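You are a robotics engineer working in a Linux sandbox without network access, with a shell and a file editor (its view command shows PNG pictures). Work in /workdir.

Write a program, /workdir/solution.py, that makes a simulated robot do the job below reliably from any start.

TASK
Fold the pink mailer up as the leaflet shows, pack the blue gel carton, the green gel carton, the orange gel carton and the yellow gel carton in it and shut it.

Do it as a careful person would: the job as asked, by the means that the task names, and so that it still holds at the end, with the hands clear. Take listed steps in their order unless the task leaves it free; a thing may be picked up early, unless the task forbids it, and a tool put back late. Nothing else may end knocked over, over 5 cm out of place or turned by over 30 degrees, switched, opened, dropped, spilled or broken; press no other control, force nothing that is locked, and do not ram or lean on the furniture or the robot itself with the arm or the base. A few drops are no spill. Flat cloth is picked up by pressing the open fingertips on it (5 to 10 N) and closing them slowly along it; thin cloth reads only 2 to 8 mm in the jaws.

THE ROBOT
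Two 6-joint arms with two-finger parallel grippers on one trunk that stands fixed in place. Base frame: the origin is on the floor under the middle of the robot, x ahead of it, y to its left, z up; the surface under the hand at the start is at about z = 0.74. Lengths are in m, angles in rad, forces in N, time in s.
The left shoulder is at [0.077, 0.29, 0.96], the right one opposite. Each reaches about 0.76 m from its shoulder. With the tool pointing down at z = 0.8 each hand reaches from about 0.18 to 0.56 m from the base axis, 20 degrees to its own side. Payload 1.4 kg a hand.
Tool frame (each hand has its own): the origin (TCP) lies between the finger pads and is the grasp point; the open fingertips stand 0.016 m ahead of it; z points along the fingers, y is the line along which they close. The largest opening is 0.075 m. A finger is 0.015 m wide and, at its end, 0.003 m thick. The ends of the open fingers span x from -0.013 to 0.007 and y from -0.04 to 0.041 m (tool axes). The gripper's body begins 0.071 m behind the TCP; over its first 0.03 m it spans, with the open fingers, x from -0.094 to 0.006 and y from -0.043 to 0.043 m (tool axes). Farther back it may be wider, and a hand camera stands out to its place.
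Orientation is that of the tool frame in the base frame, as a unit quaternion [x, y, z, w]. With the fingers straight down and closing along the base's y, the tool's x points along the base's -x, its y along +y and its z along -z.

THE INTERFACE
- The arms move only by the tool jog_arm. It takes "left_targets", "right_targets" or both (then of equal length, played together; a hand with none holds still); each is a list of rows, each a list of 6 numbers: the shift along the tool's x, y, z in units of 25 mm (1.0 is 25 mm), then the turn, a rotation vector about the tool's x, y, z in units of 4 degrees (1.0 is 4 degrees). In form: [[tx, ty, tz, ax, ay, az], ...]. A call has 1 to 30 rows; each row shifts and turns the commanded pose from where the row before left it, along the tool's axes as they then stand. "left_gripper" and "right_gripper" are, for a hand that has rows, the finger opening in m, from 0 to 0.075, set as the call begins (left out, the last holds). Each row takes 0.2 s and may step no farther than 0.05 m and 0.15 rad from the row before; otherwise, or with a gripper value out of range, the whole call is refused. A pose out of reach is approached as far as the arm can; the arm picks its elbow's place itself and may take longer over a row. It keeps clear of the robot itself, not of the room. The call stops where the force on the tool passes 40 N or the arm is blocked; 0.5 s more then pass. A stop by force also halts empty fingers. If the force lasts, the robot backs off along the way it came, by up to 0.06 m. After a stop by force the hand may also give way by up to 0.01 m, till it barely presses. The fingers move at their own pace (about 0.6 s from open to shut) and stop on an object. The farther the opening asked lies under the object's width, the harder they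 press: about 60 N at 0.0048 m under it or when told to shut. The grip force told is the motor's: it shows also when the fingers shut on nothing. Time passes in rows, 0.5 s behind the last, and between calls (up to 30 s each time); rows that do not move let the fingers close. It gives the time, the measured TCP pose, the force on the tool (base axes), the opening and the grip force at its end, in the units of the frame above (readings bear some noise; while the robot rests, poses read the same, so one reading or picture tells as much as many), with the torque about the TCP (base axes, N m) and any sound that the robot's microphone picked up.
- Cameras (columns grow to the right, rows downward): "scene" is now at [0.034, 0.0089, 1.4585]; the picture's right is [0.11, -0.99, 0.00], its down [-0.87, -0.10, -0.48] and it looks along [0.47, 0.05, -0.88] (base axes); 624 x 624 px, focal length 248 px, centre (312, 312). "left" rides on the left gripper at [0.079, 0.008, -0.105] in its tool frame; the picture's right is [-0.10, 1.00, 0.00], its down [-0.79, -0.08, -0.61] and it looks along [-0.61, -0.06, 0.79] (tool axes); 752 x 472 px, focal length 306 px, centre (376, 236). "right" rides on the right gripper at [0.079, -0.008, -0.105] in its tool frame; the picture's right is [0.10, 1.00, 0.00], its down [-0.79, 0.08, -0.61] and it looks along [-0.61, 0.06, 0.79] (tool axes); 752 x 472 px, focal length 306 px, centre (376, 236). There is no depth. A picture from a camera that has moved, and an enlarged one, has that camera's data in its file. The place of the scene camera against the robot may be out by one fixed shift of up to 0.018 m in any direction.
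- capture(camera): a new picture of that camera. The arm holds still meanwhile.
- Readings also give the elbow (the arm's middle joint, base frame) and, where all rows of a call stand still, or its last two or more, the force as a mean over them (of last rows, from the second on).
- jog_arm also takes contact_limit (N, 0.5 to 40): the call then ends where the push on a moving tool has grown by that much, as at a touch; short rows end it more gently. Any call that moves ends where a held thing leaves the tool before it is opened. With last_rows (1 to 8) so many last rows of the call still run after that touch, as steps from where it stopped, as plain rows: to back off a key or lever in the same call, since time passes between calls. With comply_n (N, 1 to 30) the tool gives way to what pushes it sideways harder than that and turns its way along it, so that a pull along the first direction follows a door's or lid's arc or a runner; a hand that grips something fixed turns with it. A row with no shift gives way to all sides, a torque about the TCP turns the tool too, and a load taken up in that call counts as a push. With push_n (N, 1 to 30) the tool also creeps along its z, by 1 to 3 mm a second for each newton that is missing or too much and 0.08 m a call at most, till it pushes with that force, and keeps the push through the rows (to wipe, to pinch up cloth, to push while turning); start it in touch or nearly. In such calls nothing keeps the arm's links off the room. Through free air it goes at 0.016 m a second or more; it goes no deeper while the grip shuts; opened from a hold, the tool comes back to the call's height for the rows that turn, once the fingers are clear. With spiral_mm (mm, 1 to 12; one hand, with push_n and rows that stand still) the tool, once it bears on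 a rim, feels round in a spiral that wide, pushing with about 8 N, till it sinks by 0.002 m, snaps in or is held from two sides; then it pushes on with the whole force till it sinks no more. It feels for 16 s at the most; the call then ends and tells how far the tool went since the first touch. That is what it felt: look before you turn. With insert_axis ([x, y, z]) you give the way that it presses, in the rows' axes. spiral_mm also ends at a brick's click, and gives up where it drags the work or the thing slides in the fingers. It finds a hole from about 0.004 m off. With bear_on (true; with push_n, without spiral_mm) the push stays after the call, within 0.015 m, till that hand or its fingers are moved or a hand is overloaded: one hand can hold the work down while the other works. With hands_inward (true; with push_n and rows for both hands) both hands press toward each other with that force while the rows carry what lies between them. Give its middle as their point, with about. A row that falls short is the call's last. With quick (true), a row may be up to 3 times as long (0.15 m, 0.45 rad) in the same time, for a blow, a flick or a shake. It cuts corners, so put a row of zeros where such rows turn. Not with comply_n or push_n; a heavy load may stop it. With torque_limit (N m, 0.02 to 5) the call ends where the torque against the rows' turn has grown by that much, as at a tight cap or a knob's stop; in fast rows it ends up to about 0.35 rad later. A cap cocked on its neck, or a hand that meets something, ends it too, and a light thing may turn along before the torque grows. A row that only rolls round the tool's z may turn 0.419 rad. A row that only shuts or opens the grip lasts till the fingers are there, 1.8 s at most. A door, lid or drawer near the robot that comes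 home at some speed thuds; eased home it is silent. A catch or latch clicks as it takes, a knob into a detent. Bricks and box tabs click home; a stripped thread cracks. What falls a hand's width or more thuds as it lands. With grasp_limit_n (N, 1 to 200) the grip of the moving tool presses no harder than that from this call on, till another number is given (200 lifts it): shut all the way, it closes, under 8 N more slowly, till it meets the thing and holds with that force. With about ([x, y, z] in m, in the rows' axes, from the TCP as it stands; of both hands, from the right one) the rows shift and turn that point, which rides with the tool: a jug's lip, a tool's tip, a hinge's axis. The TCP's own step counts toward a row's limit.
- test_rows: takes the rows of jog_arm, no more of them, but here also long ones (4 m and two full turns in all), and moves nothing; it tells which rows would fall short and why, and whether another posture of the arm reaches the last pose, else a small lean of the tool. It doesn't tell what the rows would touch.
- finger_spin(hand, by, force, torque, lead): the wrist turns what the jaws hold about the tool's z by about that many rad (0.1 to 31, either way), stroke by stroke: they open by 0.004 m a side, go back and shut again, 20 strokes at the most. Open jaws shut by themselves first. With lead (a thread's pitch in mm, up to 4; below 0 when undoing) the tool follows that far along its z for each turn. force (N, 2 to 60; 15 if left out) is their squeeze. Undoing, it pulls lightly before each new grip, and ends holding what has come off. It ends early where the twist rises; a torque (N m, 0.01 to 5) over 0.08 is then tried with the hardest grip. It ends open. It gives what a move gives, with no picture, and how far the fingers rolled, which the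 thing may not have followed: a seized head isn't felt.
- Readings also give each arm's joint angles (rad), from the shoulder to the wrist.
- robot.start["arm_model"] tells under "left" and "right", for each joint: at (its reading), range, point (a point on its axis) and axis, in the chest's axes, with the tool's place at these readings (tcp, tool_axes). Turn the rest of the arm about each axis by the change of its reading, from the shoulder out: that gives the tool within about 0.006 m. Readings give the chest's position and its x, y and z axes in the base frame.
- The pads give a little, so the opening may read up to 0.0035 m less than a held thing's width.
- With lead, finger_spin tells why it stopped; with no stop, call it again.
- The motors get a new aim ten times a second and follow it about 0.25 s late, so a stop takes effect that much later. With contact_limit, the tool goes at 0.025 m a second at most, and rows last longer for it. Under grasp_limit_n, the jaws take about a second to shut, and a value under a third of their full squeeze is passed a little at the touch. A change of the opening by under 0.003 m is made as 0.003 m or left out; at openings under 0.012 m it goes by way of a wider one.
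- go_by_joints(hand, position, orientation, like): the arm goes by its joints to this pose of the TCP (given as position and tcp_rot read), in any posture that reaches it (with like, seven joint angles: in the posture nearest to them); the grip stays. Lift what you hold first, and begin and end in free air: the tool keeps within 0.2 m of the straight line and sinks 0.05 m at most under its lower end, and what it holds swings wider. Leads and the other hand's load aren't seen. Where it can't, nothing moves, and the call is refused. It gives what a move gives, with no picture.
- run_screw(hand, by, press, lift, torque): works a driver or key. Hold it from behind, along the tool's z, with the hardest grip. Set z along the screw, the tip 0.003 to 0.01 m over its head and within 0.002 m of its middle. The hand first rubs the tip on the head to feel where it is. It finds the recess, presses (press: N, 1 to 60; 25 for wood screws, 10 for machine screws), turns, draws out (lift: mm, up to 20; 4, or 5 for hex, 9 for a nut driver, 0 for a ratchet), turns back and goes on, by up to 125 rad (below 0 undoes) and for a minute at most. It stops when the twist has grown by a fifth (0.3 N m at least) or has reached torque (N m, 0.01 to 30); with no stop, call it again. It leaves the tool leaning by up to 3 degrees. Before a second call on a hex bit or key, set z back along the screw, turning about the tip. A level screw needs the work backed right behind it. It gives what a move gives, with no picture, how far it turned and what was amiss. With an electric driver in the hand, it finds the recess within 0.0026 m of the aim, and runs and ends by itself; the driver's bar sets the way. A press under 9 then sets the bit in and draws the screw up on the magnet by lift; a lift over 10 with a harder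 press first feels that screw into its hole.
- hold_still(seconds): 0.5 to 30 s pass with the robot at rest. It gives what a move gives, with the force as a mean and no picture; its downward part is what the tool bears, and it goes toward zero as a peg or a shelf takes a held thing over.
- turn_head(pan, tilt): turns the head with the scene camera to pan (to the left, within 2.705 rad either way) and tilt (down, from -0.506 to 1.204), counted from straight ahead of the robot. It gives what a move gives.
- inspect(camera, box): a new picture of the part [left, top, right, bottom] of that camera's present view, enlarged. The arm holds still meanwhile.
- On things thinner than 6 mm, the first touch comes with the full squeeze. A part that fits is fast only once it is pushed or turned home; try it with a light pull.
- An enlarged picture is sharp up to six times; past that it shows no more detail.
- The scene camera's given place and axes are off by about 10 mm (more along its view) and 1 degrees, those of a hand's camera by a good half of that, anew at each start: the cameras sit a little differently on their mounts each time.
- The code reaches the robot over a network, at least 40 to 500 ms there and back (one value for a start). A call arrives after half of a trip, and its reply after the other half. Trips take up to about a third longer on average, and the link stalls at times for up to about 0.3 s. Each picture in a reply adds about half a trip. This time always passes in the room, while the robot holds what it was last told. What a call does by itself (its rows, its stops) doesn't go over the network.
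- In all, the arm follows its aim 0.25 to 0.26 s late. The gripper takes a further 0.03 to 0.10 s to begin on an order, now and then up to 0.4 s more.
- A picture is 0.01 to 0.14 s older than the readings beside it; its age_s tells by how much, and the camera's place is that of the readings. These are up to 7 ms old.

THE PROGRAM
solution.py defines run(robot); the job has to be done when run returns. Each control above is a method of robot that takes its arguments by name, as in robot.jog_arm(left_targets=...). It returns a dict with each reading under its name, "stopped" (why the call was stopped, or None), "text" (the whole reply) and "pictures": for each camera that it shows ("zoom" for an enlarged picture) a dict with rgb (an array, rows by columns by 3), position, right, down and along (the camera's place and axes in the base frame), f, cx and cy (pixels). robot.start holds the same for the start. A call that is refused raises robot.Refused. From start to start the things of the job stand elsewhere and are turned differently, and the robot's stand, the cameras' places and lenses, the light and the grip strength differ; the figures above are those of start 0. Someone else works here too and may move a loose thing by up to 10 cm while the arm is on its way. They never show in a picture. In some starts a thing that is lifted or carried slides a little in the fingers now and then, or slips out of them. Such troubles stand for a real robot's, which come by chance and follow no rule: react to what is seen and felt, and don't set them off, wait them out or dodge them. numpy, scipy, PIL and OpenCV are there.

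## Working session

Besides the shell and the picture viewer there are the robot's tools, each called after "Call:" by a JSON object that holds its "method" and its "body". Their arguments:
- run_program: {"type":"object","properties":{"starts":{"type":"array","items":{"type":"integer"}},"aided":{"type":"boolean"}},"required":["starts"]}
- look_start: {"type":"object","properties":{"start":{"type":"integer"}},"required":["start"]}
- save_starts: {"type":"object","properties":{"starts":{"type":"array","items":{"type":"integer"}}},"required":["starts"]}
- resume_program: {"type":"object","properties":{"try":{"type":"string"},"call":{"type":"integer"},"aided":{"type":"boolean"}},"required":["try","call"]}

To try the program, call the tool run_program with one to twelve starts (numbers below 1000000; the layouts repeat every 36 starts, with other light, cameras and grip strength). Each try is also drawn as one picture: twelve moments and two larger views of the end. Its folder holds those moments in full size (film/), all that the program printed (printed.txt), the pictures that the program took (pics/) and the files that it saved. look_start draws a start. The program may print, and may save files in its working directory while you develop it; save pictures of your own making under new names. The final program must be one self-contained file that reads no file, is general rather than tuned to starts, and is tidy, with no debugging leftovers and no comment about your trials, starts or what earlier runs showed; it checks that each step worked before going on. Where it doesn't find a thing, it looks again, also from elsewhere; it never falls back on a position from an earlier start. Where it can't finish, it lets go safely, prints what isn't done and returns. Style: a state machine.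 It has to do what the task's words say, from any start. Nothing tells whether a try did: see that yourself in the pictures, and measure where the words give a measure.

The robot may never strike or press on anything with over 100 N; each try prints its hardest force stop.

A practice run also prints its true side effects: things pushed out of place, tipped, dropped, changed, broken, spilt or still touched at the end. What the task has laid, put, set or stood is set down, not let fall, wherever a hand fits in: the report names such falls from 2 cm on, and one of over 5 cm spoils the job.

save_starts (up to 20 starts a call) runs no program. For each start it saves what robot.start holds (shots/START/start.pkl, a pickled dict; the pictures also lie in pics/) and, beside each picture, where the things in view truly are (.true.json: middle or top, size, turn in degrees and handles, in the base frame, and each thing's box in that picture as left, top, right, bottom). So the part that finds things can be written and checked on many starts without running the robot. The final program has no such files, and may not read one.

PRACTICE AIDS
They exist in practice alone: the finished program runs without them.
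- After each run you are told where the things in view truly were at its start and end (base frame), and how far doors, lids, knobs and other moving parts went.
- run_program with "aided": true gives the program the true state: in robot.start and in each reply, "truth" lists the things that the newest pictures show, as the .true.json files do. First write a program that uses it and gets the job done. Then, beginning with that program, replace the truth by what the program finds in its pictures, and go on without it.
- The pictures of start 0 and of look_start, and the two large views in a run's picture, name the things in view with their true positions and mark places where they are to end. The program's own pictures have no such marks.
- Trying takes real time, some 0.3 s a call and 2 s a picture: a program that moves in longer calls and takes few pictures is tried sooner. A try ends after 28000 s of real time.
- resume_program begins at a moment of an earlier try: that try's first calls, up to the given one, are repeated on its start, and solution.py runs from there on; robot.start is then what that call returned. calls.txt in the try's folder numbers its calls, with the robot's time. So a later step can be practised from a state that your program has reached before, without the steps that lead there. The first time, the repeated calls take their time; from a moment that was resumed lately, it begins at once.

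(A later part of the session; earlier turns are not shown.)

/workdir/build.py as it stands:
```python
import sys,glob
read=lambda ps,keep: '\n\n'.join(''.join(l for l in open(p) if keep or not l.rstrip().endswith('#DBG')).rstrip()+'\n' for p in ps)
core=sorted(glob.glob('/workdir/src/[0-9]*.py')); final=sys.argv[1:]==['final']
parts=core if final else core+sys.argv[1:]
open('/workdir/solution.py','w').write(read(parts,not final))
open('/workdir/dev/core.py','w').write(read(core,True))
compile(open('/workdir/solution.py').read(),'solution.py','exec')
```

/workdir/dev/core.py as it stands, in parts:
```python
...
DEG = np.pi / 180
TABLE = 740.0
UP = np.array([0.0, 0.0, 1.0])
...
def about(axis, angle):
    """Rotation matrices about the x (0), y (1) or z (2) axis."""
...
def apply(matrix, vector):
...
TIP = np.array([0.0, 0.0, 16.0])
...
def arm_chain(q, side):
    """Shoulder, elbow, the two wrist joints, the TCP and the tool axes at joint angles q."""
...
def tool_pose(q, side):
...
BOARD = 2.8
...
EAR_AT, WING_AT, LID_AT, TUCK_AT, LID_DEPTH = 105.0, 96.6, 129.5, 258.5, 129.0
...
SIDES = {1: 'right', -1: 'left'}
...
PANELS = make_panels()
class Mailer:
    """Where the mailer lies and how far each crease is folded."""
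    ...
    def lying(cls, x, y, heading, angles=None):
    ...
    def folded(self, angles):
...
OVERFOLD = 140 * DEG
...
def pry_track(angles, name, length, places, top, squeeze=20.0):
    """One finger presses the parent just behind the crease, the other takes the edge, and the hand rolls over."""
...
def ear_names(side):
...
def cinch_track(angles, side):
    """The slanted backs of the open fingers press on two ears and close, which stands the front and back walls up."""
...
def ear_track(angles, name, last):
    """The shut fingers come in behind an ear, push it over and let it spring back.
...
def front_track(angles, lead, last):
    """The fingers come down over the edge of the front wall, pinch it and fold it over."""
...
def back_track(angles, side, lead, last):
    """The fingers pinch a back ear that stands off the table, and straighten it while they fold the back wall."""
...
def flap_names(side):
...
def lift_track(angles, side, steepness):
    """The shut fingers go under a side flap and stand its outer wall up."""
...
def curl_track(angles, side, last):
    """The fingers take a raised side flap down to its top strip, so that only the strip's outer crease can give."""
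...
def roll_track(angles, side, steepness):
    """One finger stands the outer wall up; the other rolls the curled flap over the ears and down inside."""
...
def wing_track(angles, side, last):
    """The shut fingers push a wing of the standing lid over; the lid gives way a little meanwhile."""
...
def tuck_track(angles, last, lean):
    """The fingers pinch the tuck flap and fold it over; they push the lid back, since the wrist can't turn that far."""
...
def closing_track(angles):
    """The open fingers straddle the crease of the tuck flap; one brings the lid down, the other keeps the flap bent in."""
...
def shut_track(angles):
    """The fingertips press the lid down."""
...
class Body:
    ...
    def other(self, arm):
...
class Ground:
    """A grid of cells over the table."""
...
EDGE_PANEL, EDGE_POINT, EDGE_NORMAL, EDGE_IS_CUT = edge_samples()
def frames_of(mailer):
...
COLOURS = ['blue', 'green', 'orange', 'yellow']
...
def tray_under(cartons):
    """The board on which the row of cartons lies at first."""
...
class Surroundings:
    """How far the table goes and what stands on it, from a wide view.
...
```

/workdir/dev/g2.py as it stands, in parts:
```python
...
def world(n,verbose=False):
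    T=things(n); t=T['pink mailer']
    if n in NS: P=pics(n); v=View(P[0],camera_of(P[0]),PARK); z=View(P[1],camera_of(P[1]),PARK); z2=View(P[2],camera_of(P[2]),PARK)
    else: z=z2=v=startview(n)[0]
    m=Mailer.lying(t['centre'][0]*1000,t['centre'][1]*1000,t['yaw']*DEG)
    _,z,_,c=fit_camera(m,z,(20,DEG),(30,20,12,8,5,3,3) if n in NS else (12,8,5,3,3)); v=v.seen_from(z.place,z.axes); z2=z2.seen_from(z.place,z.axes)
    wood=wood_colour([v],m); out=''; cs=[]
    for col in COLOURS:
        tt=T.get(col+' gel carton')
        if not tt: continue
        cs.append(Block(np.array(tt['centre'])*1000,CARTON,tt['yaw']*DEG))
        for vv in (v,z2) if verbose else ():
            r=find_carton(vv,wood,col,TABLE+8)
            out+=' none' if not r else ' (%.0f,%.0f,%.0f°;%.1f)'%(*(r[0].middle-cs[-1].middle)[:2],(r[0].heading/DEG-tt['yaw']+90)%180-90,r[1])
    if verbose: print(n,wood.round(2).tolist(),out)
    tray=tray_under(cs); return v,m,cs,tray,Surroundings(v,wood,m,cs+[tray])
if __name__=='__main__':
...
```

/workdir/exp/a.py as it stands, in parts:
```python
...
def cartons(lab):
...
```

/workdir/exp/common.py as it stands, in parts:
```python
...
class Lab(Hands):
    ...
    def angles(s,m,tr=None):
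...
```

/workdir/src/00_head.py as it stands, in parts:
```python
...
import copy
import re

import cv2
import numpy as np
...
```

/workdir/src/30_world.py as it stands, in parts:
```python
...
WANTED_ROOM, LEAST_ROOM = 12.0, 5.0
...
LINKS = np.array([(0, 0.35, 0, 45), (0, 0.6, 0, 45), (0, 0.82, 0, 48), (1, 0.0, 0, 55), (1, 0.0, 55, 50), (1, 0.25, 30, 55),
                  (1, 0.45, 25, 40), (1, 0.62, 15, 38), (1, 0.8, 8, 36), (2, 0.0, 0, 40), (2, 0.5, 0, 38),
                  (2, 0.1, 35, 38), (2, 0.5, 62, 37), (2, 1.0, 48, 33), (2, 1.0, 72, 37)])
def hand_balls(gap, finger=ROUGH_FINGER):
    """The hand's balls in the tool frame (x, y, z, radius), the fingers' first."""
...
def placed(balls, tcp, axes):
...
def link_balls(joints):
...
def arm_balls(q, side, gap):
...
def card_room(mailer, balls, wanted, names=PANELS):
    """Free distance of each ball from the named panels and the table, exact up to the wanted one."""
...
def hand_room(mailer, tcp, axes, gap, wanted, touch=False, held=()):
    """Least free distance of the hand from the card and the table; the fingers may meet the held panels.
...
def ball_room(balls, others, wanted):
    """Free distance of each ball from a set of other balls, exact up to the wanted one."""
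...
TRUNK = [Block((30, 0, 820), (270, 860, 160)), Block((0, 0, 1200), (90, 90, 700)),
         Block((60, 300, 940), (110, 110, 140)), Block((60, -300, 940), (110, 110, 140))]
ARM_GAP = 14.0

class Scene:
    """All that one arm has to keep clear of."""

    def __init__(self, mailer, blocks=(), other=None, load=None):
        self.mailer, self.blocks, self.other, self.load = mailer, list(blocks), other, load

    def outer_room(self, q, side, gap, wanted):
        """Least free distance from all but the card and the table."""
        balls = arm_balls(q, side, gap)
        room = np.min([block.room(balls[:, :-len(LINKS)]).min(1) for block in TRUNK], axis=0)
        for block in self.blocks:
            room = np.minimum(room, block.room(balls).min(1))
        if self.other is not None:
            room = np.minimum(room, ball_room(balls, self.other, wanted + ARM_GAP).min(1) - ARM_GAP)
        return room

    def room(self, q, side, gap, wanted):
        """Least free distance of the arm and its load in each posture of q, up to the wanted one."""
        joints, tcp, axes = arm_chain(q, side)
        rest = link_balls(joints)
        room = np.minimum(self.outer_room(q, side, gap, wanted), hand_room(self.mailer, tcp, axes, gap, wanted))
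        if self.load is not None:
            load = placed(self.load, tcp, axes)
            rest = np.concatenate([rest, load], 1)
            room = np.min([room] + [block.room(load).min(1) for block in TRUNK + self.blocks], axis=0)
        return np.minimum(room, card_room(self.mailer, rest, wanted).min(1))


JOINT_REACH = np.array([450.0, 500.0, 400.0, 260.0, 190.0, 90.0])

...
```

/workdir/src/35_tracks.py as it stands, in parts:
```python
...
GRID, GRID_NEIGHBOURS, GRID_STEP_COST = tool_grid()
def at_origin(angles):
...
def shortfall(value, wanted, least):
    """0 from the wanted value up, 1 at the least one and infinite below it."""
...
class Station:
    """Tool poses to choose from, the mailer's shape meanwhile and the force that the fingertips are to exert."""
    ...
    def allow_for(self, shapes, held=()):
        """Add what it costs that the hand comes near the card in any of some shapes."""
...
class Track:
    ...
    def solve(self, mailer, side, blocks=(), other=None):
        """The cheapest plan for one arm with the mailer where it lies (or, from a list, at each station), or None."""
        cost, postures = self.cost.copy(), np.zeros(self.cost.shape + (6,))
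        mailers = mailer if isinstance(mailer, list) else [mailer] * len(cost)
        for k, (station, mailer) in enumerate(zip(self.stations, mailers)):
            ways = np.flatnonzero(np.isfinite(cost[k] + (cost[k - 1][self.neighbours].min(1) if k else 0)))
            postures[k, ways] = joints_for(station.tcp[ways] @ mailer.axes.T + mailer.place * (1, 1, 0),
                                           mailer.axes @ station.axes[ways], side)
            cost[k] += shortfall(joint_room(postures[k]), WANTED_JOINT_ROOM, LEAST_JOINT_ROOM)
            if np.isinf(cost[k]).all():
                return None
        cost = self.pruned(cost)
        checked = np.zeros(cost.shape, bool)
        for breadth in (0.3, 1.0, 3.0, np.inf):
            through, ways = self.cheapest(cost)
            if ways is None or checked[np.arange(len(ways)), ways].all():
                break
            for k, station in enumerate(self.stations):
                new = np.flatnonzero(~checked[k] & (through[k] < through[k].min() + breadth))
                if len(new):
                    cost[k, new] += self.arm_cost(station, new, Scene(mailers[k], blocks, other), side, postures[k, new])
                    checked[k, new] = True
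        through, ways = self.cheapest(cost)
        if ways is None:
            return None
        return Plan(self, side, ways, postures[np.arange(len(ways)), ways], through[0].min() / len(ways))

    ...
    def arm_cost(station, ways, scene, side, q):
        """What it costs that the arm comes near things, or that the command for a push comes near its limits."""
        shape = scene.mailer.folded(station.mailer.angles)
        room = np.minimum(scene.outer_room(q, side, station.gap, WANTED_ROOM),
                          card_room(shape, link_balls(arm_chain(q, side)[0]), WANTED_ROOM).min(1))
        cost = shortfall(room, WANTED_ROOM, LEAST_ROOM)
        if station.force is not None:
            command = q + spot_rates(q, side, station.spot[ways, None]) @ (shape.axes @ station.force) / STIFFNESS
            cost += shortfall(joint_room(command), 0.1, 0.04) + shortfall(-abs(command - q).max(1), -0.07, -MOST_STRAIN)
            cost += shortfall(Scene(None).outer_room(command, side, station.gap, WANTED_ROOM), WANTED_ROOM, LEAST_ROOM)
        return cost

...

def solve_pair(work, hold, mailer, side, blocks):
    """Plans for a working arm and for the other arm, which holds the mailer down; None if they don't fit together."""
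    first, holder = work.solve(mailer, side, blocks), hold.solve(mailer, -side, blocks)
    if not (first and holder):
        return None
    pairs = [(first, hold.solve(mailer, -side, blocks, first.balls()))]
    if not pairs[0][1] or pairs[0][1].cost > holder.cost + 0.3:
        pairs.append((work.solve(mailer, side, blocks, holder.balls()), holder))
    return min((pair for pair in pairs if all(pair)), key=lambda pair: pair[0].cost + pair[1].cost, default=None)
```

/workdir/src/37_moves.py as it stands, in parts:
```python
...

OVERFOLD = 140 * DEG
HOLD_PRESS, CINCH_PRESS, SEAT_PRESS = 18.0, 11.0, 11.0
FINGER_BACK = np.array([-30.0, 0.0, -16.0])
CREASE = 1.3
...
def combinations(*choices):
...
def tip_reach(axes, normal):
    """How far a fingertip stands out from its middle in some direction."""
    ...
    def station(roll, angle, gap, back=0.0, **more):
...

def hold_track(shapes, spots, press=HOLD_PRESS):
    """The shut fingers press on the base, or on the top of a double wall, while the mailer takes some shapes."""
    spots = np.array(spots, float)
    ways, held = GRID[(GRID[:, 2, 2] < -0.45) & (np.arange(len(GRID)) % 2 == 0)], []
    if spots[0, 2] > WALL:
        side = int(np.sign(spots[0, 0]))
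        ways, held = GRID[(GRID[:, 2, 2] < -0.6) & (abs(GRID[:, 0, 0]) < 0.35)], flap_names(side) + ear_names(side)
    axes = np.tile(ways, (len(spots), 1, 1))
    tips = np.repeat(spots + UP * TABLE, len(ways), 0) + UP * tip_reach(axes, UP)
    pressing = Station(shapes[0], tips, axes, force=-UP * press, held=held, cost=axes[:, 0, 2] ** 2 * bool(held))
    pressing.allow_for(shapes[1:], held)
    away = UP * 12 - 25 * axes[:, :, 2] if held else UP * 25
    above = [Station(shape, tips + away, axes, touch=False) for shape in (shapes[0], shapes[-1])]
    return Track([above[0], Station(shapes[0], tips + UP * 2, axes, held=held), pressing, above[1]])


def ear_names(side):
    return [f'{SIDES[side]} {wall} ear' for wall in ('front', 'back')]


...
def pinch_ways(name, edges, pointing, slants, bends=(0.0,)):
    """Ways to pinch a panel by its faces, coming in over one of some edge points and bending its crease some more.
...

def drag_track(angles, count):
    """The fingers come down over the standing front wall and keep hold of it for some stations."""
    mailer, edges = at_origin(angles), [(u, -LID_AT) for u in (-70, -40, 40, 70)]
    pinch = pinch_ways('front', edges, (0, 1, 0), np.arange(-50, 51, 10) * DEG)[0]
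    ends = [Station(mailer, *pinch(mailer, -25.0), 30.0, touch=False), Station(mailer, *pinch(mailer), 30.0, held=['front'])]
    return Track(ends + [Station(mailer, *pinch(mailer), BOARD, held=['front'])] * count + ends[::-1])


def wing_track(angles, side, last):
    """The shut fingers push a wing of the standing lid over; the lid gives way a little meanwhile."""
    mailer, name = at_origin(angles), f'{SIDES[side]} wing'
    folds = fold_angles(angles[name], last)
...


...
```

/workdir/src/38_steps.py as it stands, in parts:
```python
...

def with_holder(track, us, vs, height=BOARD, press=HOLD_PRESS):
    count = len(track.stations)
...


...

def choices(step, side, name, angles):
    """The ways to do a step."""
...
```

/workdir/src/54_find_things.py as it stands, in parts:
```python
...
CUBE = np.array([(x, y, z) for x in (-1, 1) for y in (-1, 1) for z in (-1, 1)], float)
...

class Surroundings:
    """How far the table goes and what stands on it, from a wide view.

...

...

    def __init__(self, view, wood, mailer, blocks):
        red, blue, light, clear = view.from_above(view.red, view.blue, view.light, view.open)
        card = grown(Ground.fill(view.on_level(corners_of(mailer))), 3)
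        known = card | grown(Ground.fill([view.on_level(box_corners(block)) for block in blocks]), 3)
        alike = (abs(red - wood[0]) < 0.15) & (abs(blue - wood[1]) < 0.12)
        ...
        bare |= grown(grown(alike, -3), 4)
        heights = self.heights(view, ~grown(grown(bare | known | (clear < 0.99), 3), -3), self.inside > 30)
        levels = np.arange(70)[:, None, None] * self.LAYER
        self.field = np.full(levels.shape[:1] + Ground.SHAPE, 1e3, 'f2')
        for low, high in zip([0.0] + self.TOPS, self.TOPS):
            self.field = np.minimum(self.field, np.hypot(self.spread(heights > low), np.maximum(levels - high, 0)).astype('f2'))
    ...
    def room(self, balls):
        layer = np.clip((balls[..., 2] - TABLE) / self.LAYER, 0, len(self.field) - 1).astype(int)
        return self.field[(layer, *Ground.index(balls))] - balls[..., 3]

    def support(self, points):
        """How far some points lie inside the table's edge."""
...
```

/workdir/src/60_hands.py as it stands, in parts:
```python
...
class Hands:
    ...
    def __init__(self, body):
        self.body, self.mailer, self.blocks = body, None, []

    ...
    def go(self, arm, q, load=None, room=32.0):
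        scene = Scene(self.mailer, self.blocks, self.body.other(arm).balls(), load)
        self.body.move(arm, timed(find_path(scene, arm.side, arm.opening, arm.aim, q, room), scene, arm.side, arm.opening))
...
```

View /workdir/pics/a.png

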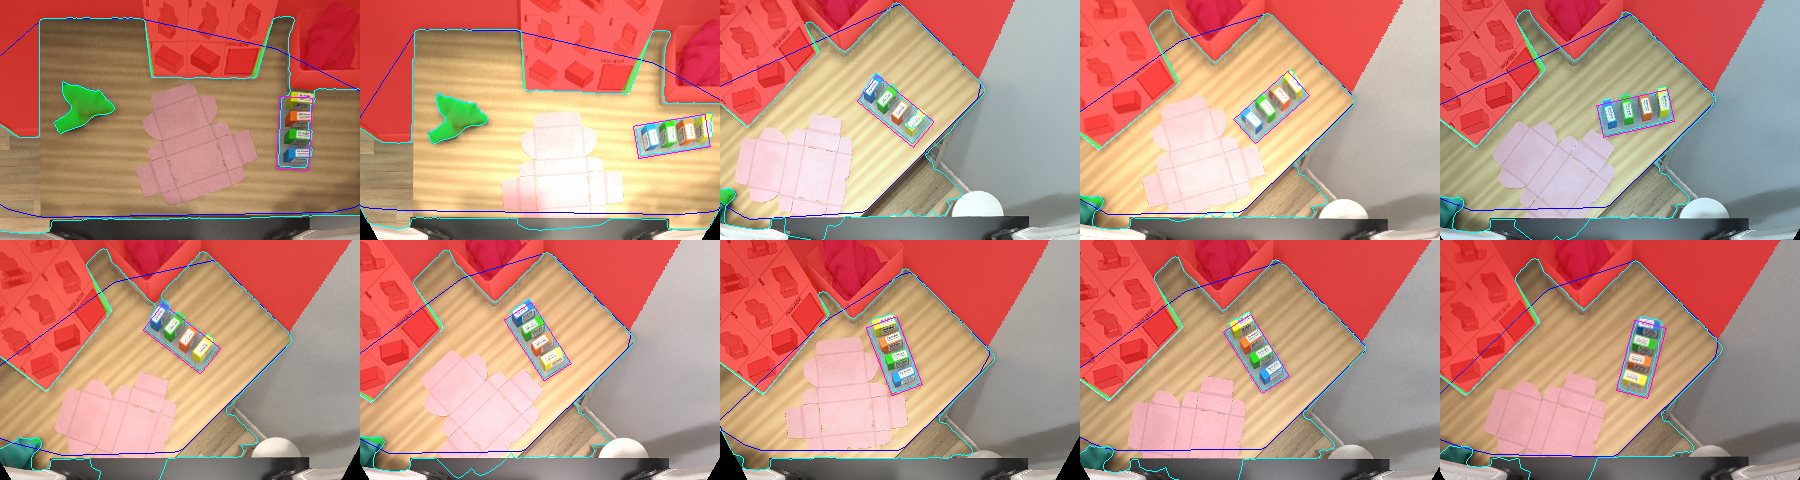

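```bash
cd /workdir && cp -r src /tmp/src_bak1 && python3 - <<'E'
def sub(p,*pairs):
    s=open(p).read()
    for a,b in zip(pairs[::2],pairs[1::2]):
        assert a in s,(p,a); s=s.replace(a,b)
    open(p,'w').write(s)
open('dev/ed.py','w').write('''def sub(p,*pairs):
    p='/workdir/'+p; s=open(p).read()
    for a,b in zip(pairs[::2],pairs[1::2]):
        assert a in s,(p,a); s=s.replace(a,b)
    open(p,'w').write(s)
def cut(p,a,b,new=''):
    p='/workdir/'+p; s=open(p).read(); i=s.index(a); j=s.index(b,i) if b else len(s); open(p,'w').write(s[:i]+new+s[j:])
''')
import sys; sys.path.insert(0,'dev'); from ed import *
cut('src/30_world.py','class Scene:','JOINT_REACH =','''def trunk_room(balls):
    return np.min([block.room(balls).min(-1) for block in TRUNK], axis=0)


class Scene:
    """All that one arm has to keep clear of."""

    def __init__(self, mailer, table, other=None, load=None):
        self.mailer, self.table, self.other, self.load = mailer, table, other, load

    def outer_room(self, q, side, gap, wanted):
        """Least free distance from all but the card and the table's top."""
        balls = arm_balls(q, side, gap)
        room = np.minimum(trunk_room(balls[:, :-len(LINKS)]), self.table.room(balls).min(1))
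        if self.other is not None:
            room = np.minimum(room, ball_room(balls, self.other, wanted + ARM_GAP).min(1) - ARM_GAP)
        return room

    def room(self, q, side, gap, wanted):
        """Least free distance of the arm and its load in each posture of q, up to the wanted one."""
        joints, tcp, axes = arm_chain(q, side)
        rest = link_balls(joints)
        room = np.minimum(self.outer_room(q, side, gap, wanted), hand_room(self.mailer, tcp, axes, gap, wanted))
        if self.load is not None:
            load = placed(self.load, tcp, axes)
            rest = np.concatenate([rest, load], 1)
            room = np.min([room, trunk_room(load), self.table.room(load).min(1)], axis=0)
        return np.minimum(room, card_room(self.mailer, rest, wanted).min(1))


''')
sub('src/35_tracks.py','blocks=(), other=None','table, other=None','Scene(mailers[k], blocks, other)','Scene(mailers[k], table, other)',
'''            cost += shortfall(Scene(None).outer_room(command, side, station.gap, WANTED_ROOM), WANTED_ROOM, LEAST_ROOM)
''','''            cost += shortfall(trunk_room(placed(hand_balls(station.gap), *tool_pose(command, side))), WANTED_ROOM, LEAST_ROOM)
            if station.force[2] < -4:
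                tcp, axes = tool_pose(q, side)
                tips = tcp + apply(axes, TIP + np.outer([-0.5, 0.5], (0, station.gap, 0))[:, None])
                spots = np.where(tips[..., 2:] < TABLE + 10, tips, tcp + apply(axes, station.spot[ways]))
                cost += shortfall(scene.table.support(spots).min(0), 25.0, 6.0)
''','side, blocks)','side, table)','-side, blocks,','-side, table,','side, blocks, holder','side, table, holder',
'or that the command for a push comes near its limits.','that a push comes near its limits or the table\'s edge.')
sub('src/60_hands.py','self.body, self.mailer, self.blocks = body, None, []','self.body, self.mailer, self.table = body, None, Table()','self.mailer, self.blocks,','self.mailer, self.table,')
cut('src/54_find_things.py','class Surroundings:','        red, blue, light, clear = view.from_above','''class Table:
    """How far the table goes and what stands on it. Whatever hides it is taken to be as high as the view allows."""

    TOPS, LAYER = [15.0, 40.0, 70.0, 110.0, 160.0, 220.0, 300.0], 6.0

    def __init__(self):
        self.tray, self.cartons = None, {}
        self.inside = np.full(Ground.SHAPE, 1e3)
        self.field = np.full((70,) + Ground.SHAPE, 1e3, 'f2')

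    @property
    def blocks(self):
        return [block for block in (self.tray, *self.cartons.values()) if block]

    def holding(self, cartons):
        """The same table with other cartons on it."""
        table = copy.copy(self)
        table.cartons = cartons
        return table

    def survey(self, view, wood, mailer):
''')
sub('src/54_find_things.py','for block in blocks])','for block in self.blocks])','self.inside > 30','self.inside > 14',
'''        levels = np.arange(70)[:, None, None] * self.LAYER
        self.field = np.full(levels.shape[:1] + Ground.SHAPE, 1e3, 'f2')
''','''        levels = np.arange(len(self.field))[:, None, None] * self.LAYER
        self.field[:] = 1e3
''','''        return self.field[(layer, *Ground.index(balls))] - balls[..., 3]
''','''        room = self.field[(layer, *Ground.index(balls))] - balls[..., 3]
        for block in self.blocks:
            room = np.minimum(room, block.room(balls))
        return room
''')
cut('src/37_moves.py','def hold_track','def ear_names','''def hold_track(shapes, spots):
    """The shut fingers press on the base while the mailer takes some shapes."""
    ways = GRID[(GRID[:, 2, 2] < -0.45) & (np.arange(len(GRID)) % 2 == 0)]
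    axes = np.tile(ways, (len(spots), 1, 1))
    tips = np.repeat([(u, v, TABLE + BOARD) for u, v in spots], len(ways), 0) + UP * tip_reach(axes, UP)
    pressing = Station(shapes[0], tips, axes, force=-UP * HOLD_PRESS)
    pressing.allow_for(shapes[1:])
    above = [Station(shape, tips + UP * 25, axes, touch=False) for shape in (shapes[0], shapes[-1])]
    return Track([above[0], Station(shapes[0], tips + UP * 2, axes), pressing, above[1]])


''')
cut('src/37_moves.py','def drag_track','def wing_track','''def drag_stations(angles):
    """The fingers come down over the standing front wall and pinch it, or else press on the base with open tips."""
    mailer, edges = at_origin(angles), [(u, -LID_AT) for u in (-70, -40, 40, 70)]
    if angles['front'] > STANDING:
        pinch = pinch_ways('front', edges, (0, 1, 0), np.arange(-50, 51, 10) * DEG)[0]
        return [Station(mailer, *pinch(mailer, -25.0), 30.0, touch=False), Station(mailer, *pinch(mailer), 30.0, held=['front']),
                Station(mailer, *pinch(mailer), BOARD, held=['front'])]
    u, v, twist, lean = combinations([-55.0, 0.0, 55.0], [-20.0, 20.0], np.arange(0, 360, 20) * DEG, np.arange(-30, 31, 15) * DEG)
    axes = about(2, twist) @ about(1, np.pi + lean)
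    tips = np.c_[u, v, TABLE + BOARD + tip_reach(axes, UP)]
    return [Station(mailer, tips + UP * 35, axes, DRAG_GAP, touch=False, cost=lean ** 2 + (u / 150) ** 2),
            Station(mailer, tips + UP * 4, axes, DRAG_GAP), Station(mailer, tips, axes, DRAG_GAP, force=-UP * DRAG_PRESS)]


''')
sub('src/37_moves.py','''OVERFOLD = 140 * DEG
HOLD_PRESS, CINCH_PRESS, SEAT_PRESS = 18.0, 11.0, 11.0
''','''OVERFOLD, STANDING = 140 * DEG, 60 * DEG
HOLD_PRESS, CINCH_PRESS, SEAT_PRESS, DRAG_PRESS, DRAG_GAP = 18.0, 11.0, 11.0, 7.0, 72.0
''')
cut('src/38_steps.py','def with_holder','def choices','''def with_holder(track, us, vs):
    count = len(track.stations)
    shapes = [track.stations[k].mailer for k in (0, count // 3, count // 2, count - 5, count - 1)]
    return track, hold_track(shapes, [(u, v) for u in us for v in vs])


''')
E
cat > src/58_planner.py <<'E'
# ---------------------------------------------------------------- choosing plans, and places for the mailer
# A pose of the mailer is x, y and its heading; the last counts as the arc that a point of the lid goes.

POSE_SCALE = np.array([1.0, 1.0, 150.0])
POSE_STEP = np.array([20.0, 20.0, 10 * DEG])
POSES = np.array([260.0, -160.0, -130 * DEG]) + POSE_STEP * np.moveaxis(np.indices((14, 28, 15)), 0, -1)
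HOME = np.array([390.0, 60.0, -90 * DEG])
GOOD_PLAN, POOR_PLAN = 0.3, 0.9


def pose_of(mailer):
    return np.array([*mailer.place[:2], (mailer.heading + 1.5 * np.pi) % (2 * np.pi) - 1.5 * np.pi])


def pose_distance(a, b):
    return np.linalg.norm((a - b) * POSE_SCALE, axis=-1)


def plan_cost(plans):
    return sum(plan.cost for plan in plans) if plans else np.inf


def best_plans(options, mailer, table):
    """The cheapest plans, for the working arm and any holding one, among some choices; None if none can be done."""
    best = None
    for work, hold in options:
        for side in SIDES:
            plans = solve_pair(work, hold, mailer, side, table) if hold else (work.solve(mailer, side, table),)
            if plans and plans[0] and plan_cost(plans) < plan_cost(best):
                best = plans
    return best


def mailer_room(mailer, table, poses):
    """How far the card would be from other things, and its base from dropping off the table, in some poses."""
    origins, axes = frames_of(at_origin(mailer.angles))
    edge = (origins[EDGE_PANEL] + apply(axes[EDGE_PANEL], EDGE_POINT))[EDGE_IS_CUT][::3]
    points = np.vstack([CUBE[::2] * (75, 25, 0), edge]) @ np.swapaxes(about(2, poses[..., 2]), -1, -2) + poses[..., None, :] * (1, 1, 0)
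    balls = np.concatenate([points, np.zeros(points.shape[:-1] + (1,))], -1).astype('f4')
    return np.minimum(table.room(balls[..., 4:, :]).min(-1), table.support(points[..., :4, :]).min(-1))


class Route:
    """The ways by which the mailer can be slid to other poses."""

    STEPS = np.moveaxis(np.indices((3, 3, 3)), 0, -1).reshape(-1, 3)

    def __init__(self, mailer, table):
        self.mailer, self.table, self.start = mailer, table, pose_of(mailer)
        self.room, self.least = mailer_room(mailer, table, POSES), min(mailer_room(mailer, table, self.start) - 1, 4)
        toll = 1 + np.maximum(15 - self.room, 0) ** 2 / 20 + 1e3 * (self.room < self.least - 8)
        away = pose_distance(POSES, self.start)
        self.length = self.direct = np.where(away < away.min() + 15, away * toll, np.inf)
        strides = pose_distance(POSE_STEP * (self.STEPS - 1), 0)[:, None, None, None] * toll
        for _ in range(45):
            padded = np.pad(self.length, 1, constant_values=np.inf)
            tries = np.array([padded[tuple(map(slice, step, step + toll.shape))] for step in self.STEPS]) + strides
            self.length = tries.min(0)
        tries[13] = np.inf
        self.back = self.STEPS[tries.argmin(0)] - 1

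    def goals(self):
        """The cells that can be reached, those near the usual place of work first."""
        cells = np.argwhere((self.room > 8) & (self.length < 3000))
        remoteness = (pose_distance(POSES, HOME) + 0.2 * self.length + 4 * np.maximum(20 - self.room, 0))[tuple(cells.T)]
        order = np.argsort(remoteness)
        return list(zip(map(tuple, cells[order]), remoteness[order]))

    def poses_to(self, cell):
        corners = [POSES[cell]]
        while self.length[cell] < self.direct[cell]:
            cell = tuple(cell + self.back[cell])
            corners.append(POSES[cell])
        poses = [self.start]
        while corners:
            for index, corner in enumerate(corners):
                line = np.linspace(poses[-1], corner, 2 + int(pose_distance(poses[-1], corner) / 12))[1:]
                if index == len(corners) - 1 or mailer_room(self.mailer, self.table, line).min() >= self.least:
                    break
            poses, corners = poses + list(line), corners[:index]
        return [Mailer.lying(*pose, self.mailer.angles) for pose in poses]

    def drag(self, cell):
        """A plan to slide the mailer toward a cell as far as one arm can in one go, and where it then lies; or None."""
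        mailers, (above, at, held) = self.poses_to(cell), drag_stations(self.mailer.angles)
        for count in np.unique(np.linspace(2, len(mailers), 5).astype(int))[:0:-1] if len(mailers) > 2 else [2]:
            part = mailers[:count]
            plans = best_plans([(Track([above, at] + [held] * count + [at, above]), None)], part[:1] * 2 + part + part[-1:] * 2, self.table)
            if plan_cost(plans) < POOR_PLAN:
                return plans[0], part[-1]
        return None


def find_place(options, route, most=70):
    """The cell in which some choices are done best, and what they cost there."""
    best, tried = (np.inf, None, np.inf), {}
    for spacing in (45, 0):
        for cell, remoteness in route.goals():
            if remoteness / 500 + 0.1 > best[0] or len(tried) > most + 20 * (spacing == 0):
                break
            near = [cost for other, cost in tried.items() if pose_distance(POSES[other], POSES[cell]) < 45]
            if cell not in tried and (not near if spacing else min(near, default=np.inf) < best[2] + 0.2):
                tried[cell] = plan_cost(best_plans(options, Mailer.lying(*POSES[cell], route.mailer.angles), route.table))
                if tried[cell] + remoteness / 500 < best[0]:
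                    best = tried[cell] + remoteness / 500, cell, tried[cell]
    return best[1:]
E
python3 build.py && sed -n 1,25p dev/f5.py
```

```text
from feas import *
def sequence():
    A=dict.fromkeys(PANELS,0.0); out=[]
    def add(label,step,side=0,name=None,**after):
        out.append((label,step,side,name,dict(A))); A.update({k.replace('_',' '):v*DEG for k,v in after.items()})
    add('pryF','pry front',front=24); add('foldF','fold front',front=83)
    for sd,nm in SIDES.items():
        keep=dict(A); e=nm+'_back_ear'; c=nm[0].upper()
        add('pryE'+c,'pry ear',sd,**{e:26}); add('raise'+c,'raise back',sd,**{e:36,'back':30}); add('foldB'+c,'fold back',sd); A.update(keep)
    A.update(front=81*DEG,back=77*DEG)
    for sd,nm in SIDES.items(): add('pryS'+nm[0].upper(),'pry side',sd,**{nm+'_inner':19})
    for w in('back','front'):
        for sd,nm in SIDES.items(): add('ear'+w[0].upper()+nm[0].upper(),'fold ear',sd,f'{nm} {w} ear',**{f'{nm}_{w}_ear':89})
    A.update(front=78*DEG,back=74*DEG); keep=dict(A)
    for first in(-1,1):
        A.update(keep)
        for sd in(first,-first):
            nm=SIDES[sd]; c=nm[0].upper()+'21'[sd==first]
            add('lift'+c,'lift side',sd,**{nm+'_outer':51}); add('curl'+c,'curl side',sd,**{nm+'_outer':45,nm+'_top':49,nm+'_inner':13})
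            add('roll'+c,'roll first' if sd==first else 'roll side',sd,**{nm+'_outer':90,nm+'_top':80,nm+'_inner':100,'front':88,'back':88})
    out.append(('BOX',None,0,None,dict(A)))
    add('tuck','fold tuck',tuck=70,lid=-14)
    for sd,nm in SIDES.items(): add('wing'+nm[0].upper(),'fold wing',sd,**{nm+'_wing':88})
    out.append(('BOX2',None,0,None,dict(A)))
    add('close','close',lid=80,tuck=95); add('shut','shut')
```

```bash
cd /workdir && cat > src/38_steps.py <<'E'
# ---------------------------------------------------------------- the folding steps and their order


def with_holder(track, us, vs):
    count = len(track.stations)
    shapes = [track.stations[k].mailer for k in (0, count // 3, count // 2, count - 5, count - 1)]
    return track, hold_track(shapes, [(u, v) for u in us for v in vs])


class Step(namedtuple('Step', 'kind side name', defaults=(0, None))):
    """One act of folding, on some side of the mailer or on a named panel."""

    def __str__(self):
        return f"{self.kind} ({self.name or SIDES.get(self.side, 'middle')})"

    def choices(self, angles):
        """The ways to do it: each a track for the working arm and, where the mailer has to be held, one for the other."""
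        kind, side, name = self
        away = [-side * u for u in (70, 45, 20)], [-30, 0, 30]
        if kind == 'pry front':
            return [(pry_track(angles, 'front', 63.0, [-90.0, -60, -30, 30, 60, 90], 45 * DEG), None)]
        if kind == 'fold front':
            return [(front_track(angles, lead * DEG, OVERFOLD), None) for lead in (0, 15, 30, 45)]
        if kind == 'pry ear':
            return [(pry_track(angles, name, 62.2, [85.0, 92, 100], 48 * DEG, 12.0), None)]
        if kind == 'raise back':
            return [(back_track(angles, side, 0.0, 62 * DEG), None)]
        if kind == 'fold back':
            return [(back_track(angles, side, lead * DEG, OVERFOLD - DEG), None) for lead in (0, 20)]
        if kind == 'pry side':
            return [(pry_track(angles, name, 60.8, [-12.0, 0, 12], 40 * DEG, 15.0), None),
                    (pry_track(angles, name, 63.6, [-35.0, 35], 40 * DEG, 15.0), None)]
        if kind == 'fold ear':
            return [with_holder(ear_track(angles, name, 150 * DEG), [-70, -35, 0, 35, 70], [-30, 0, 30])]
        if kind == 'lift side':
            return [with_holder(lift_track(angles, side, steepness), *away) for steepness in (1, 0.85)]
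        if kind == 'curl side':
            return [(curl_track(angles, side, 83 * DEG), None)]
        if kind == 'roll first side':
            upright, cinch = {**angles, 'front': 91 * DEG, 'back': 91 * DEG}, cinch_track(angles, -side)
            return [(roll_track(upright, side, steepness), cinch) for steepness in (1, 0.85)]
        if kind == 'roll side':
            return [with_holder(roll_track(angles, side, steepness), *away) for steepness in (1, 0.85)]
        if kind == 'fold tuck':
            return [with_holder(tuck_track(angles, 122 * DEG, lean * DEG), [-70, -35, 0, 35, 70], [-35, -10]) for lean in (32, 42)]
        if kind == 'fold wing':
            return [with_holder(wing_track(angles, side, 148 * DEG), [-35 * side, 0, 35 * side, 70 * side], [-30, 0, 30])]
        return [(closing_track(angles) if kind == 'close' else shut_track(angles), None)]

    def outcome(self):
        """The angles that it is meant to leave."""
        kind, side, name = self
        outer, top, inner = flap_names(side or 1)
        seated = {outer: 90, top: 82, inner: 98, 'front': 89, 'back': 89}
        degrees = {'pry front': {'front': 23}, 'fold front': {'front': 82}, 'pry ear': {name: 24},
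                   'raise back': {name: 30, 'back': 32}, 'fold back': {name: 4, 'back': 80}, 'pry side': {name: 19},
                   'fold ear': {name: 89}, 'lift side': {outer: 51, inner: 19}, 'curl side': {outer: 45, top: 47, inner: 15},
                   'roll first side': seated, 'roll side': seated, 'fold tuck': {'tuck': 66, 'lid': -16},
                   'fold wing': {name: 89}, 'close': {'lid': 90, 'tuck': 90}, 'shut': {'lid': 90, 'tuck': 90}}[kind]
        return {panel: angle * DEG for panel, angle in degrees.items()}


def wall_steps(degrees, tries):
    if degrees['front'] < 72 - 5 * tries[Step('fold front')]:
        return [Step('pry front' if degrees['front'] < 13 else 'fold front')]
    ears = [(side, ear_names(side)[1]) for side in SIDES]
    if degrees['back'] < 72 - 5 * sum(tries[Step('fold back', *ear)] for ear in ears):
        if degrees['back'] > 18:
            return [Step('fold back', *ear) for ear in ears]
        return [Step('raise back', *ear) for ear in ears if degrees[ear[1]] > 13] or [Step('pry ear', *ear) for ear in ears]
    return []


def side_steps(degrees, tries, seated):
    flat = [side for side in SIDES if degrees[flap_names(side)[0]] < 25 and side not in seated]
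    pries = [Step('pry side', side, flap_names(side)[2]) for side in flat if sum(map(degrees.get, flap_names(side))) < 12]
    ears = [[step for step in (Step('fold ear', side, ear_names(side)[wall]) for side in flat)
             if degrees[step.name] < 84 - 4 * tries[step]] for wall in (1, 0)]
    begun = [Step('curl side' if degrees[flap_names(side)[1]] < 30 else 'roll side' if seated else 'roll first side', side)
             for side in SIDES if side not in flat and side not in seated]
    return begun or pries or ears[0] + ears[1] or [Step('lift side', side) for side in flat]


def lid_steps(degrees, tries):
    if degrees['tuck'] < 50 - 8 * tries[Step('fold tuck')]:
        return [Step('fold tuck')]
    wings = [Step('fold wing', side, f'{name} wing') for side, name in SIDES.items()]
    return [step for step in wings if degrees[step.name] < 84 - 4 * tries[step]]
E
python3 - <<'E'
import sys; sys.path.insert(0,'/workdir/dev'); from ed import *
sub('src/00_head.py','import re\n','import re\nfrom collections import Counter, namedtuple\n')
sub('dev/g2.py',"    tray=tray_under(cs); return v,m,cs,tray,Surroundings(v,wood,m,cs+[tray])","""    S=Table(); S.tray=tray=tray_under(cs); S.cartons=dict(zip(COLOURS,cs)); S.survey(v,wood,m); return v,m,cs,tray,S""")
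E
python3 build.py && cat > dev/s1.py <<'E'
"offline: the whole folding sequence with nominal outcomes"
from g2 import *
CACHE={}
def opts(st,A):
    k=(st,tuple(round(v/DEG) for v in A.values()))
    if k not in CACHE: CACHE[k]=st.choices(A)
    return CACHE[k]
AB={'pry front':'pF','fold front':'fF','pry ear':'pE','raise back':'rB','fold back':'fB','pry side':'pS','fold ear':'E','lift side':'L','curl side':'C','roll first side':'R1','roll side':'R2','fold tuck':'T','fold wing':'W','close':'CL'}
def sim(n,until=None):
    v,m,cs,tray,S=world(n); tries=Counter(); seated=set(); out='%d (%.0f,%.0f,%.0f)'%(n,*m.place[:2],m.heading/DEG+90); t0=time.time(); drags=0
    while True:
        d={k:a/DEG for k,a in m.angles.items()}
        steps=wall_steps(d,tries) or side_steps(d,tries,seated) or lid_steps(d,tries)
        if not steps or steps[0].kind==until: break
        ps=[(st,best_plans(opts(st,m.angles),m,S)) for st in steps]; st,p=min(ps,key=lambda x:plan_cost(x[1]))
        if plan_cost(p)>GOOD_PLAN*len(p or [1]):
            r=Route(m,S); t=time.time(); cell,c=find_place([o for st2 in steps[:2] for o in opts(st2,m.angles)],r); dt=time.time()-t
            if c<plan_cost(p)-0.15:
                dr=r.drag(cell); drags+=1
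                if not dr or drags>12: out+=' NODRAG to %s'%(POSES[cell]/(1,1,DEG)+(0,0,90)); break
                m=dr[1]; out+=' >(%.0f,%.0f,%.0f)%s%.0fs'%(*m.place[:2],m.heading/DEG+90,'LR'[dr[0].side<0],dt); continue
            if not p: out+=' FAIL '+str(st); break
        out+=' %s%s'%(AB[st.kind],' rl'[st.side].strip())+('' if plan_cost(p)<.35*len(p) else '[%.1f]'%plan_cost(p))
        m=m.folded(st.outcome()); tries[st]+=1
        if st.kind=='fold back': m=m.folded({'front':80*DEG,'back':77*DEG,st.name:0.0}); tries[Step('fold front')]=3
        if 'roll' in st.kind: seated.add(st.side)
    print(out,'cpu %.0f'%(time.time()-t0),flush=True); return m,S
if __name__=='__main__':
    for n in eval(sys.argv[1]): sim(n,*sys.argv[2:])
E
cd dev && export OMP_NUM_THREADS=1 OPENBLAS_NUM_THREADS=1 && (timeout 550 python3 s1.py 7,9 > /tmp/o1 2>&1 & timeout 550 python3 s1.py 15,27 > /tmp/o2 2>&1; wait; cat /tmp/o1 /tmp/o2)
```

```text
7 (402,-69,19) pF fF pEr >(380,60,0)L0s rBr fBr pSl pSr Er El Er El Lr Cr R1r Ll Cl R2l T Wr Wl cpu 18
9 (357,334,79) pF fF >(320,180,20)L0s pEl rBl fBl pSr >(380,100,0)L0s pSl Er El Er El Lr Cr R1r Ll Cl R2l T Wr Wl cpu 7
15 (351,223,16) >(340,240,40)L3s pF >(320,240,60)L3s fF >(300,180,20)L1s pEl rBl fBr pSr >(380,60,0)L0s pSl Er El El Er Lr Cr R1r Ll Cl R2l T Wr Wl cpu 25
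27 (347,211,6) >(300,240,50)L1s pF >(340,200,80)L2s fF pEr >(290,250,30)L3s >(282,258,14)L3s rBr fBr >(380,40,0)L0s pSl >(340,80,10)L2s pSr Er El Er El Lr Cr R1r >(380,40,0)L0s Ll Cl R2l T Wr Wl cpu 30
```

```bash
cd /workdir/dev && export OMP_NUM_THREADS=1 OPENBLAS_NUM_THREADS=1 && (timeout 570 python3 s1.py "range(0,36,2)" > /tmp/o1 2>&1 & timeout 570 python3 s1.py "[n for n in range(1,36,2) if n not in (7,9,15,27)]" > /tmp/o2 2>&1; wait; cat /tmp/o1 /tmp/o2 | sed -E 's/ E[rl]//g; s/ L[rl] C[rl]//g; s/ T Wr Wl//; s/([LR])[0-9]+s/\1/g')
```

```text
0 (347,139,77) pF fF >(380,160,20)L pEl rBl fBl pSr >(380,60,0)L pSl R1r R2l cpu 21
2 (293,-92,4) >(360,0,-20)L pF fF pEl >(340,20,-10)L rBl fBr pSl >(380,60,0)L pSr R1r R2l cpu 27
4 (283,175,45) >(380,140,30)L pF fF pEl rBl fBl pSr >(380,60,0)L pSl R1r R2l cpu 10
6 (337,169,13) >(340,200,30)L pF >(380,200,0)L fF pEr >(324,189,0)L NODRAG to [280. 180.   0.] cpu 14
8 (376,12,31) pF fF pEr >(380,60,0)L rBr fBr pSr pSl R1r R2l cpu 7
10 (283,174,72) >(340,120,20)L pF >(360,160,30)L fF pEl >(320,100,20)L rBl fBr pSr >(380,60,0)L pSl R1r R2l cpu 14
12 (347,83,31) pF >(360,140,40)L fF pEl rBl >(360,80,10)L fBl pSr >(380,60,0)L pSl >(420,140,20)L R1l >(400,180,10)L R2r cpu 38
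14 (267,203,80) >(320,220,40)L pF >(320,220,50)L fF pEr >(292,206,22)L >(284,202,14)L rBr fBr >(380,40,0)L pSl >(340,80,10)L pSr R1r >(380,40,0)L R2l cpu 22
16 (290,8,1) >(380,60,20)L pF fF >(380,80,0)L pEl rBl fBr pSl pSr R1r R2l cpu 10
18 (342,192,51) pF fF pEl >(320,120,20)L rBl fBr >(380,60,0)L pSl >(380,140,0)L pSr R1r R2l cpu 13
20 (332,195,44) pF >(320,180,50)L fF >(340,140,20)L pEl rBl fBl pSr >(380,60,0)L pSl R1r R2l cpu 10
22 (347,98,21) pF >(380,80,30)L fF >(320,100,10)L pEl rBl fBl pSr >(380,60,0)L pSl >(440,60,20)L R1l >(420,160,-10)L R2r cpu 34
24 (327,205,78) >(360,180,30)L pF fF pEl rBl fBl pSr >(380,60,0)L pSl R1r R2l cpu 10
26 (355,173,64) >(340,160,20)L pF >(380,180,10)L fF pEr >(320,180,0)L rBr fBl >(360,60,-10)L pSl >(420,120,-20)L pSr R1r >(400,60,0)L R2l cpu 25
28 (330,154,19) >(360,120,20)L pF fF pEl rBl fBl pSr >(380,80,0)L pSl >(380,120,0)L FAIL roll first side (left) cpu 22
30 (259,226,45) >(320,200,50)L pF fF >(300,220,18)L pEl rBl fBl NODRAG to [320.  80. -20.] cpu 6
32 (306,103,32) pF[0.4] >(360,180,20)L fF pEl rBl fBl pSr >(380,60,0)L pSl FAIL roll first side (left) cpu 20
34 (366,163,74) >(360,140,20)L pF fF pEl rBl fBl >(380,60,0)L pSl >(380,200,10)L pSr R1r >(380,100,-10)L R2l >(380,60,0)L cpu 17
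1 (286,177,41) >(360,140,30)L pF fF pEl rBl fBl pSr >(380,60,0)L pSl R1r R2l cpu 22
3 (390,106,13) >(380,80,20)L pF fF pEl rBl fBl pSr >(380,60,0)L pSl >(440,60,10)L R1l >(400,120,-10)L R2r cpu 29
5 (312,97,66) pF fF >(360,140,20)L pEl rBl fBl pSr >(380,60,0)L pSl R1r R2l cpu 10
11 (316,192,62) >(340,200,30)L pF >(360,180,20)L fF pEl rBl fBl pSr >(380,60,0)L pSl R1r R2l cpu 10
13 (304,177,64) >(360,140,20)L pF fF pEl rBl fBl pSr >(380,60,0)L pSl R1r R2l cpu 9
17 (324,141,13) >(340,120,20)L pF >(360,140,30)L fF pEl rBl fBl pSr >(380,60,0)L pSl >(440,60,20)L R1l >(480,120,-30)L R2r T Wr >(400,60,0)L Wl cpu 39
19 (305,147,55) >(300,180,50)L pF >(300,140,60)L fF >(300,80,60)L pEr >(279,185,34)L >(270,232,22)L rBr fBr >(380,60,0)L pSl pSr R1r R2l cpu 13
21 (365,185,21) >(340,180,30)L pF >(380,200,20)L fF pEl rBl fBl pSr >(360,60,-10)L pSl >(400,100,-10)L R1r R2l >(380,80,0)L cpu 16
23 (314,207,53) pF fF >(320,180,20)L pEl rBl fBl pSr >(380,60,0)L pSl R1r R2l cpu 6
25 (364,73,18) pF fF pEl rBl fBl pSr >(380,60,0)L pSl >(420,40,10)L R1l R2r cpu 14
29 (281,217,72) >(320,220,40)L pF >(400,220,-10)L fF pEr rBr >(340,140,0)L fBr pSr >(360,60,-10)L pSl >(360,100,0)L R1r >(380,80,-20)L R2l >(360,100,0)L cpu 20
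31 (378,4,11) >(380,60,20)L pF fF >(380,80,-10)L pEr rBr fBr pSr >(380,40,0)L pSl >(400,40,10)L R1l R2r cpu 25
33 (334,172,16) >(340,200,30)L pF >(360,220,30)L fF pEl rBl fBl pSr >(340,60,-10)L pSl FAIL roll first side (left) cpu 22
35 (298,206,37) >(340,120,20)L pF >(360,160,20)L fF pEl rBl fBl pSr >(380,60,0)L pSl R1r R2l cpu 12
```

```bash
cd /workdir/dev && cat > s2.py <<'E'
from s1 import *
A=dict.fromkeys(PANELS,0.0); A.update(front=79*DEG,back=76*DEG)
for sd in SIDES:
    for e in ear_names(sd): A[e]=89*DEG
    A[flap_names(sd)[2]]=19*DEG
sd=int(sys.argv[1]); A.update(Step('curl side',sd).outcome()); o=Step('roll first side',sd).choices(A); S=Table()
print('side',sd,'cols y=-80..200; per lid -30..30; c=cinch fails, w=work fails, x=both, p=pair')
for x in range(340,481,20):
    s=''
    for lid in range(-30,31,10):
        for y in range(-80,201,40):
            m=Mailer.lying(x,y,(lid-90)*DEG,A); ok=[(any(w.solve(m,a,S) for w,h in o),bool(o[0][1].solve(m,-a,S))) for a in SIDES]
            if any(a and b for a,b in ok): c=plan_cost(best_plans(o,m,S)); s+='p' if c>50 else '%d'%min(9,c*10)
            else: s+={(0,0):'x',(1,0):'c',(0,1):'w',(1,1):'.'}[ok[sd>0]]
        s+=' '
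    print(x,s,flush=True)
E
export OMP_NUM_THREADS=1 OPENBLAS_NUM_THREADS=1 && (timeout 570 python3 s2.py 1 > /tmp/o1 2>&1 & timeout 570 python3 s2.py -1 > /tmp/o2 2>&1; wait; cat /tmp/o1 /tmp/o2)
```

```text
side 1 cols y=-80..200; per lid -30..30; c=cinch fails, w=work fails, x=both, p=pair
340 wwwwwwww wwwwwwww xwwwwwww xxxwwwww xccc4211 cccccc21 ccppccc2 
360 wwwwwwww wwwwwwww xwwwwwww ccc21110 cccc4211 cccccc21 ccpcccc2 
380 wwwwwwww wwwwwwww xwwwww21 ccc21110 cccc4211 cccccc21 ccpcccc2 
400 wwwwwwww wwwwwwww 72111100 ccc21110 cccc3211 cccccc21 ccccccc2 
420 wwwwwwww 21111100 52111100 cc621110 cccc3211 cccccc21 ccccccc3 
440 wwwwwwww 11110000 42111100 cc521111 cccc3211 cccccc21 ccccccc5 
460 c111113x 11110001 32111100 cc421111 cccc3211 cccccc21 ccccccc7 
480 ccc3cccx 11111102 22111101 cc321111 cccc3211 cccccc22 cccccccc 
side -1 cols y=-80..200; per lid -30..30; c=cinch fails, w=work fails, x=both, p=pair
340 cppccccc cccccccc 4cccxxxx wwxxxxxx wwwwxxxx wwwwwwxx wwwwwwww 
360 ccpccccc cccccccc 4ccccccc 12cccxxx wwwwxxxx wwwwwwxx wwwwwwww 
380 ccpccccc cccccccc 4ccccccc 12cccccc wwwwxxxx wwwwwwwx wwwwwwww 
400 cccccccc cccccccc 3ccccccc 12cccccc 11127ccc wwwwwwwx wwwwwwww 
420 cccccccc cccccccc 3ccccccc 126ccccc 11125ccc 1111223c wwwwwwwx 
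440 cccccccc cccccccc 3ccccccc 125ccccc 11124ccc 0111122c wwwwwwxx 
460 cccccccx cccccccc 3ccccccc 124ccccc 11123ccc 0111128c 1111cccc 
480 cccccccx cccccccc 3ccccccc 123ccccc 11122ccc 1111137c c3cccccc 
```

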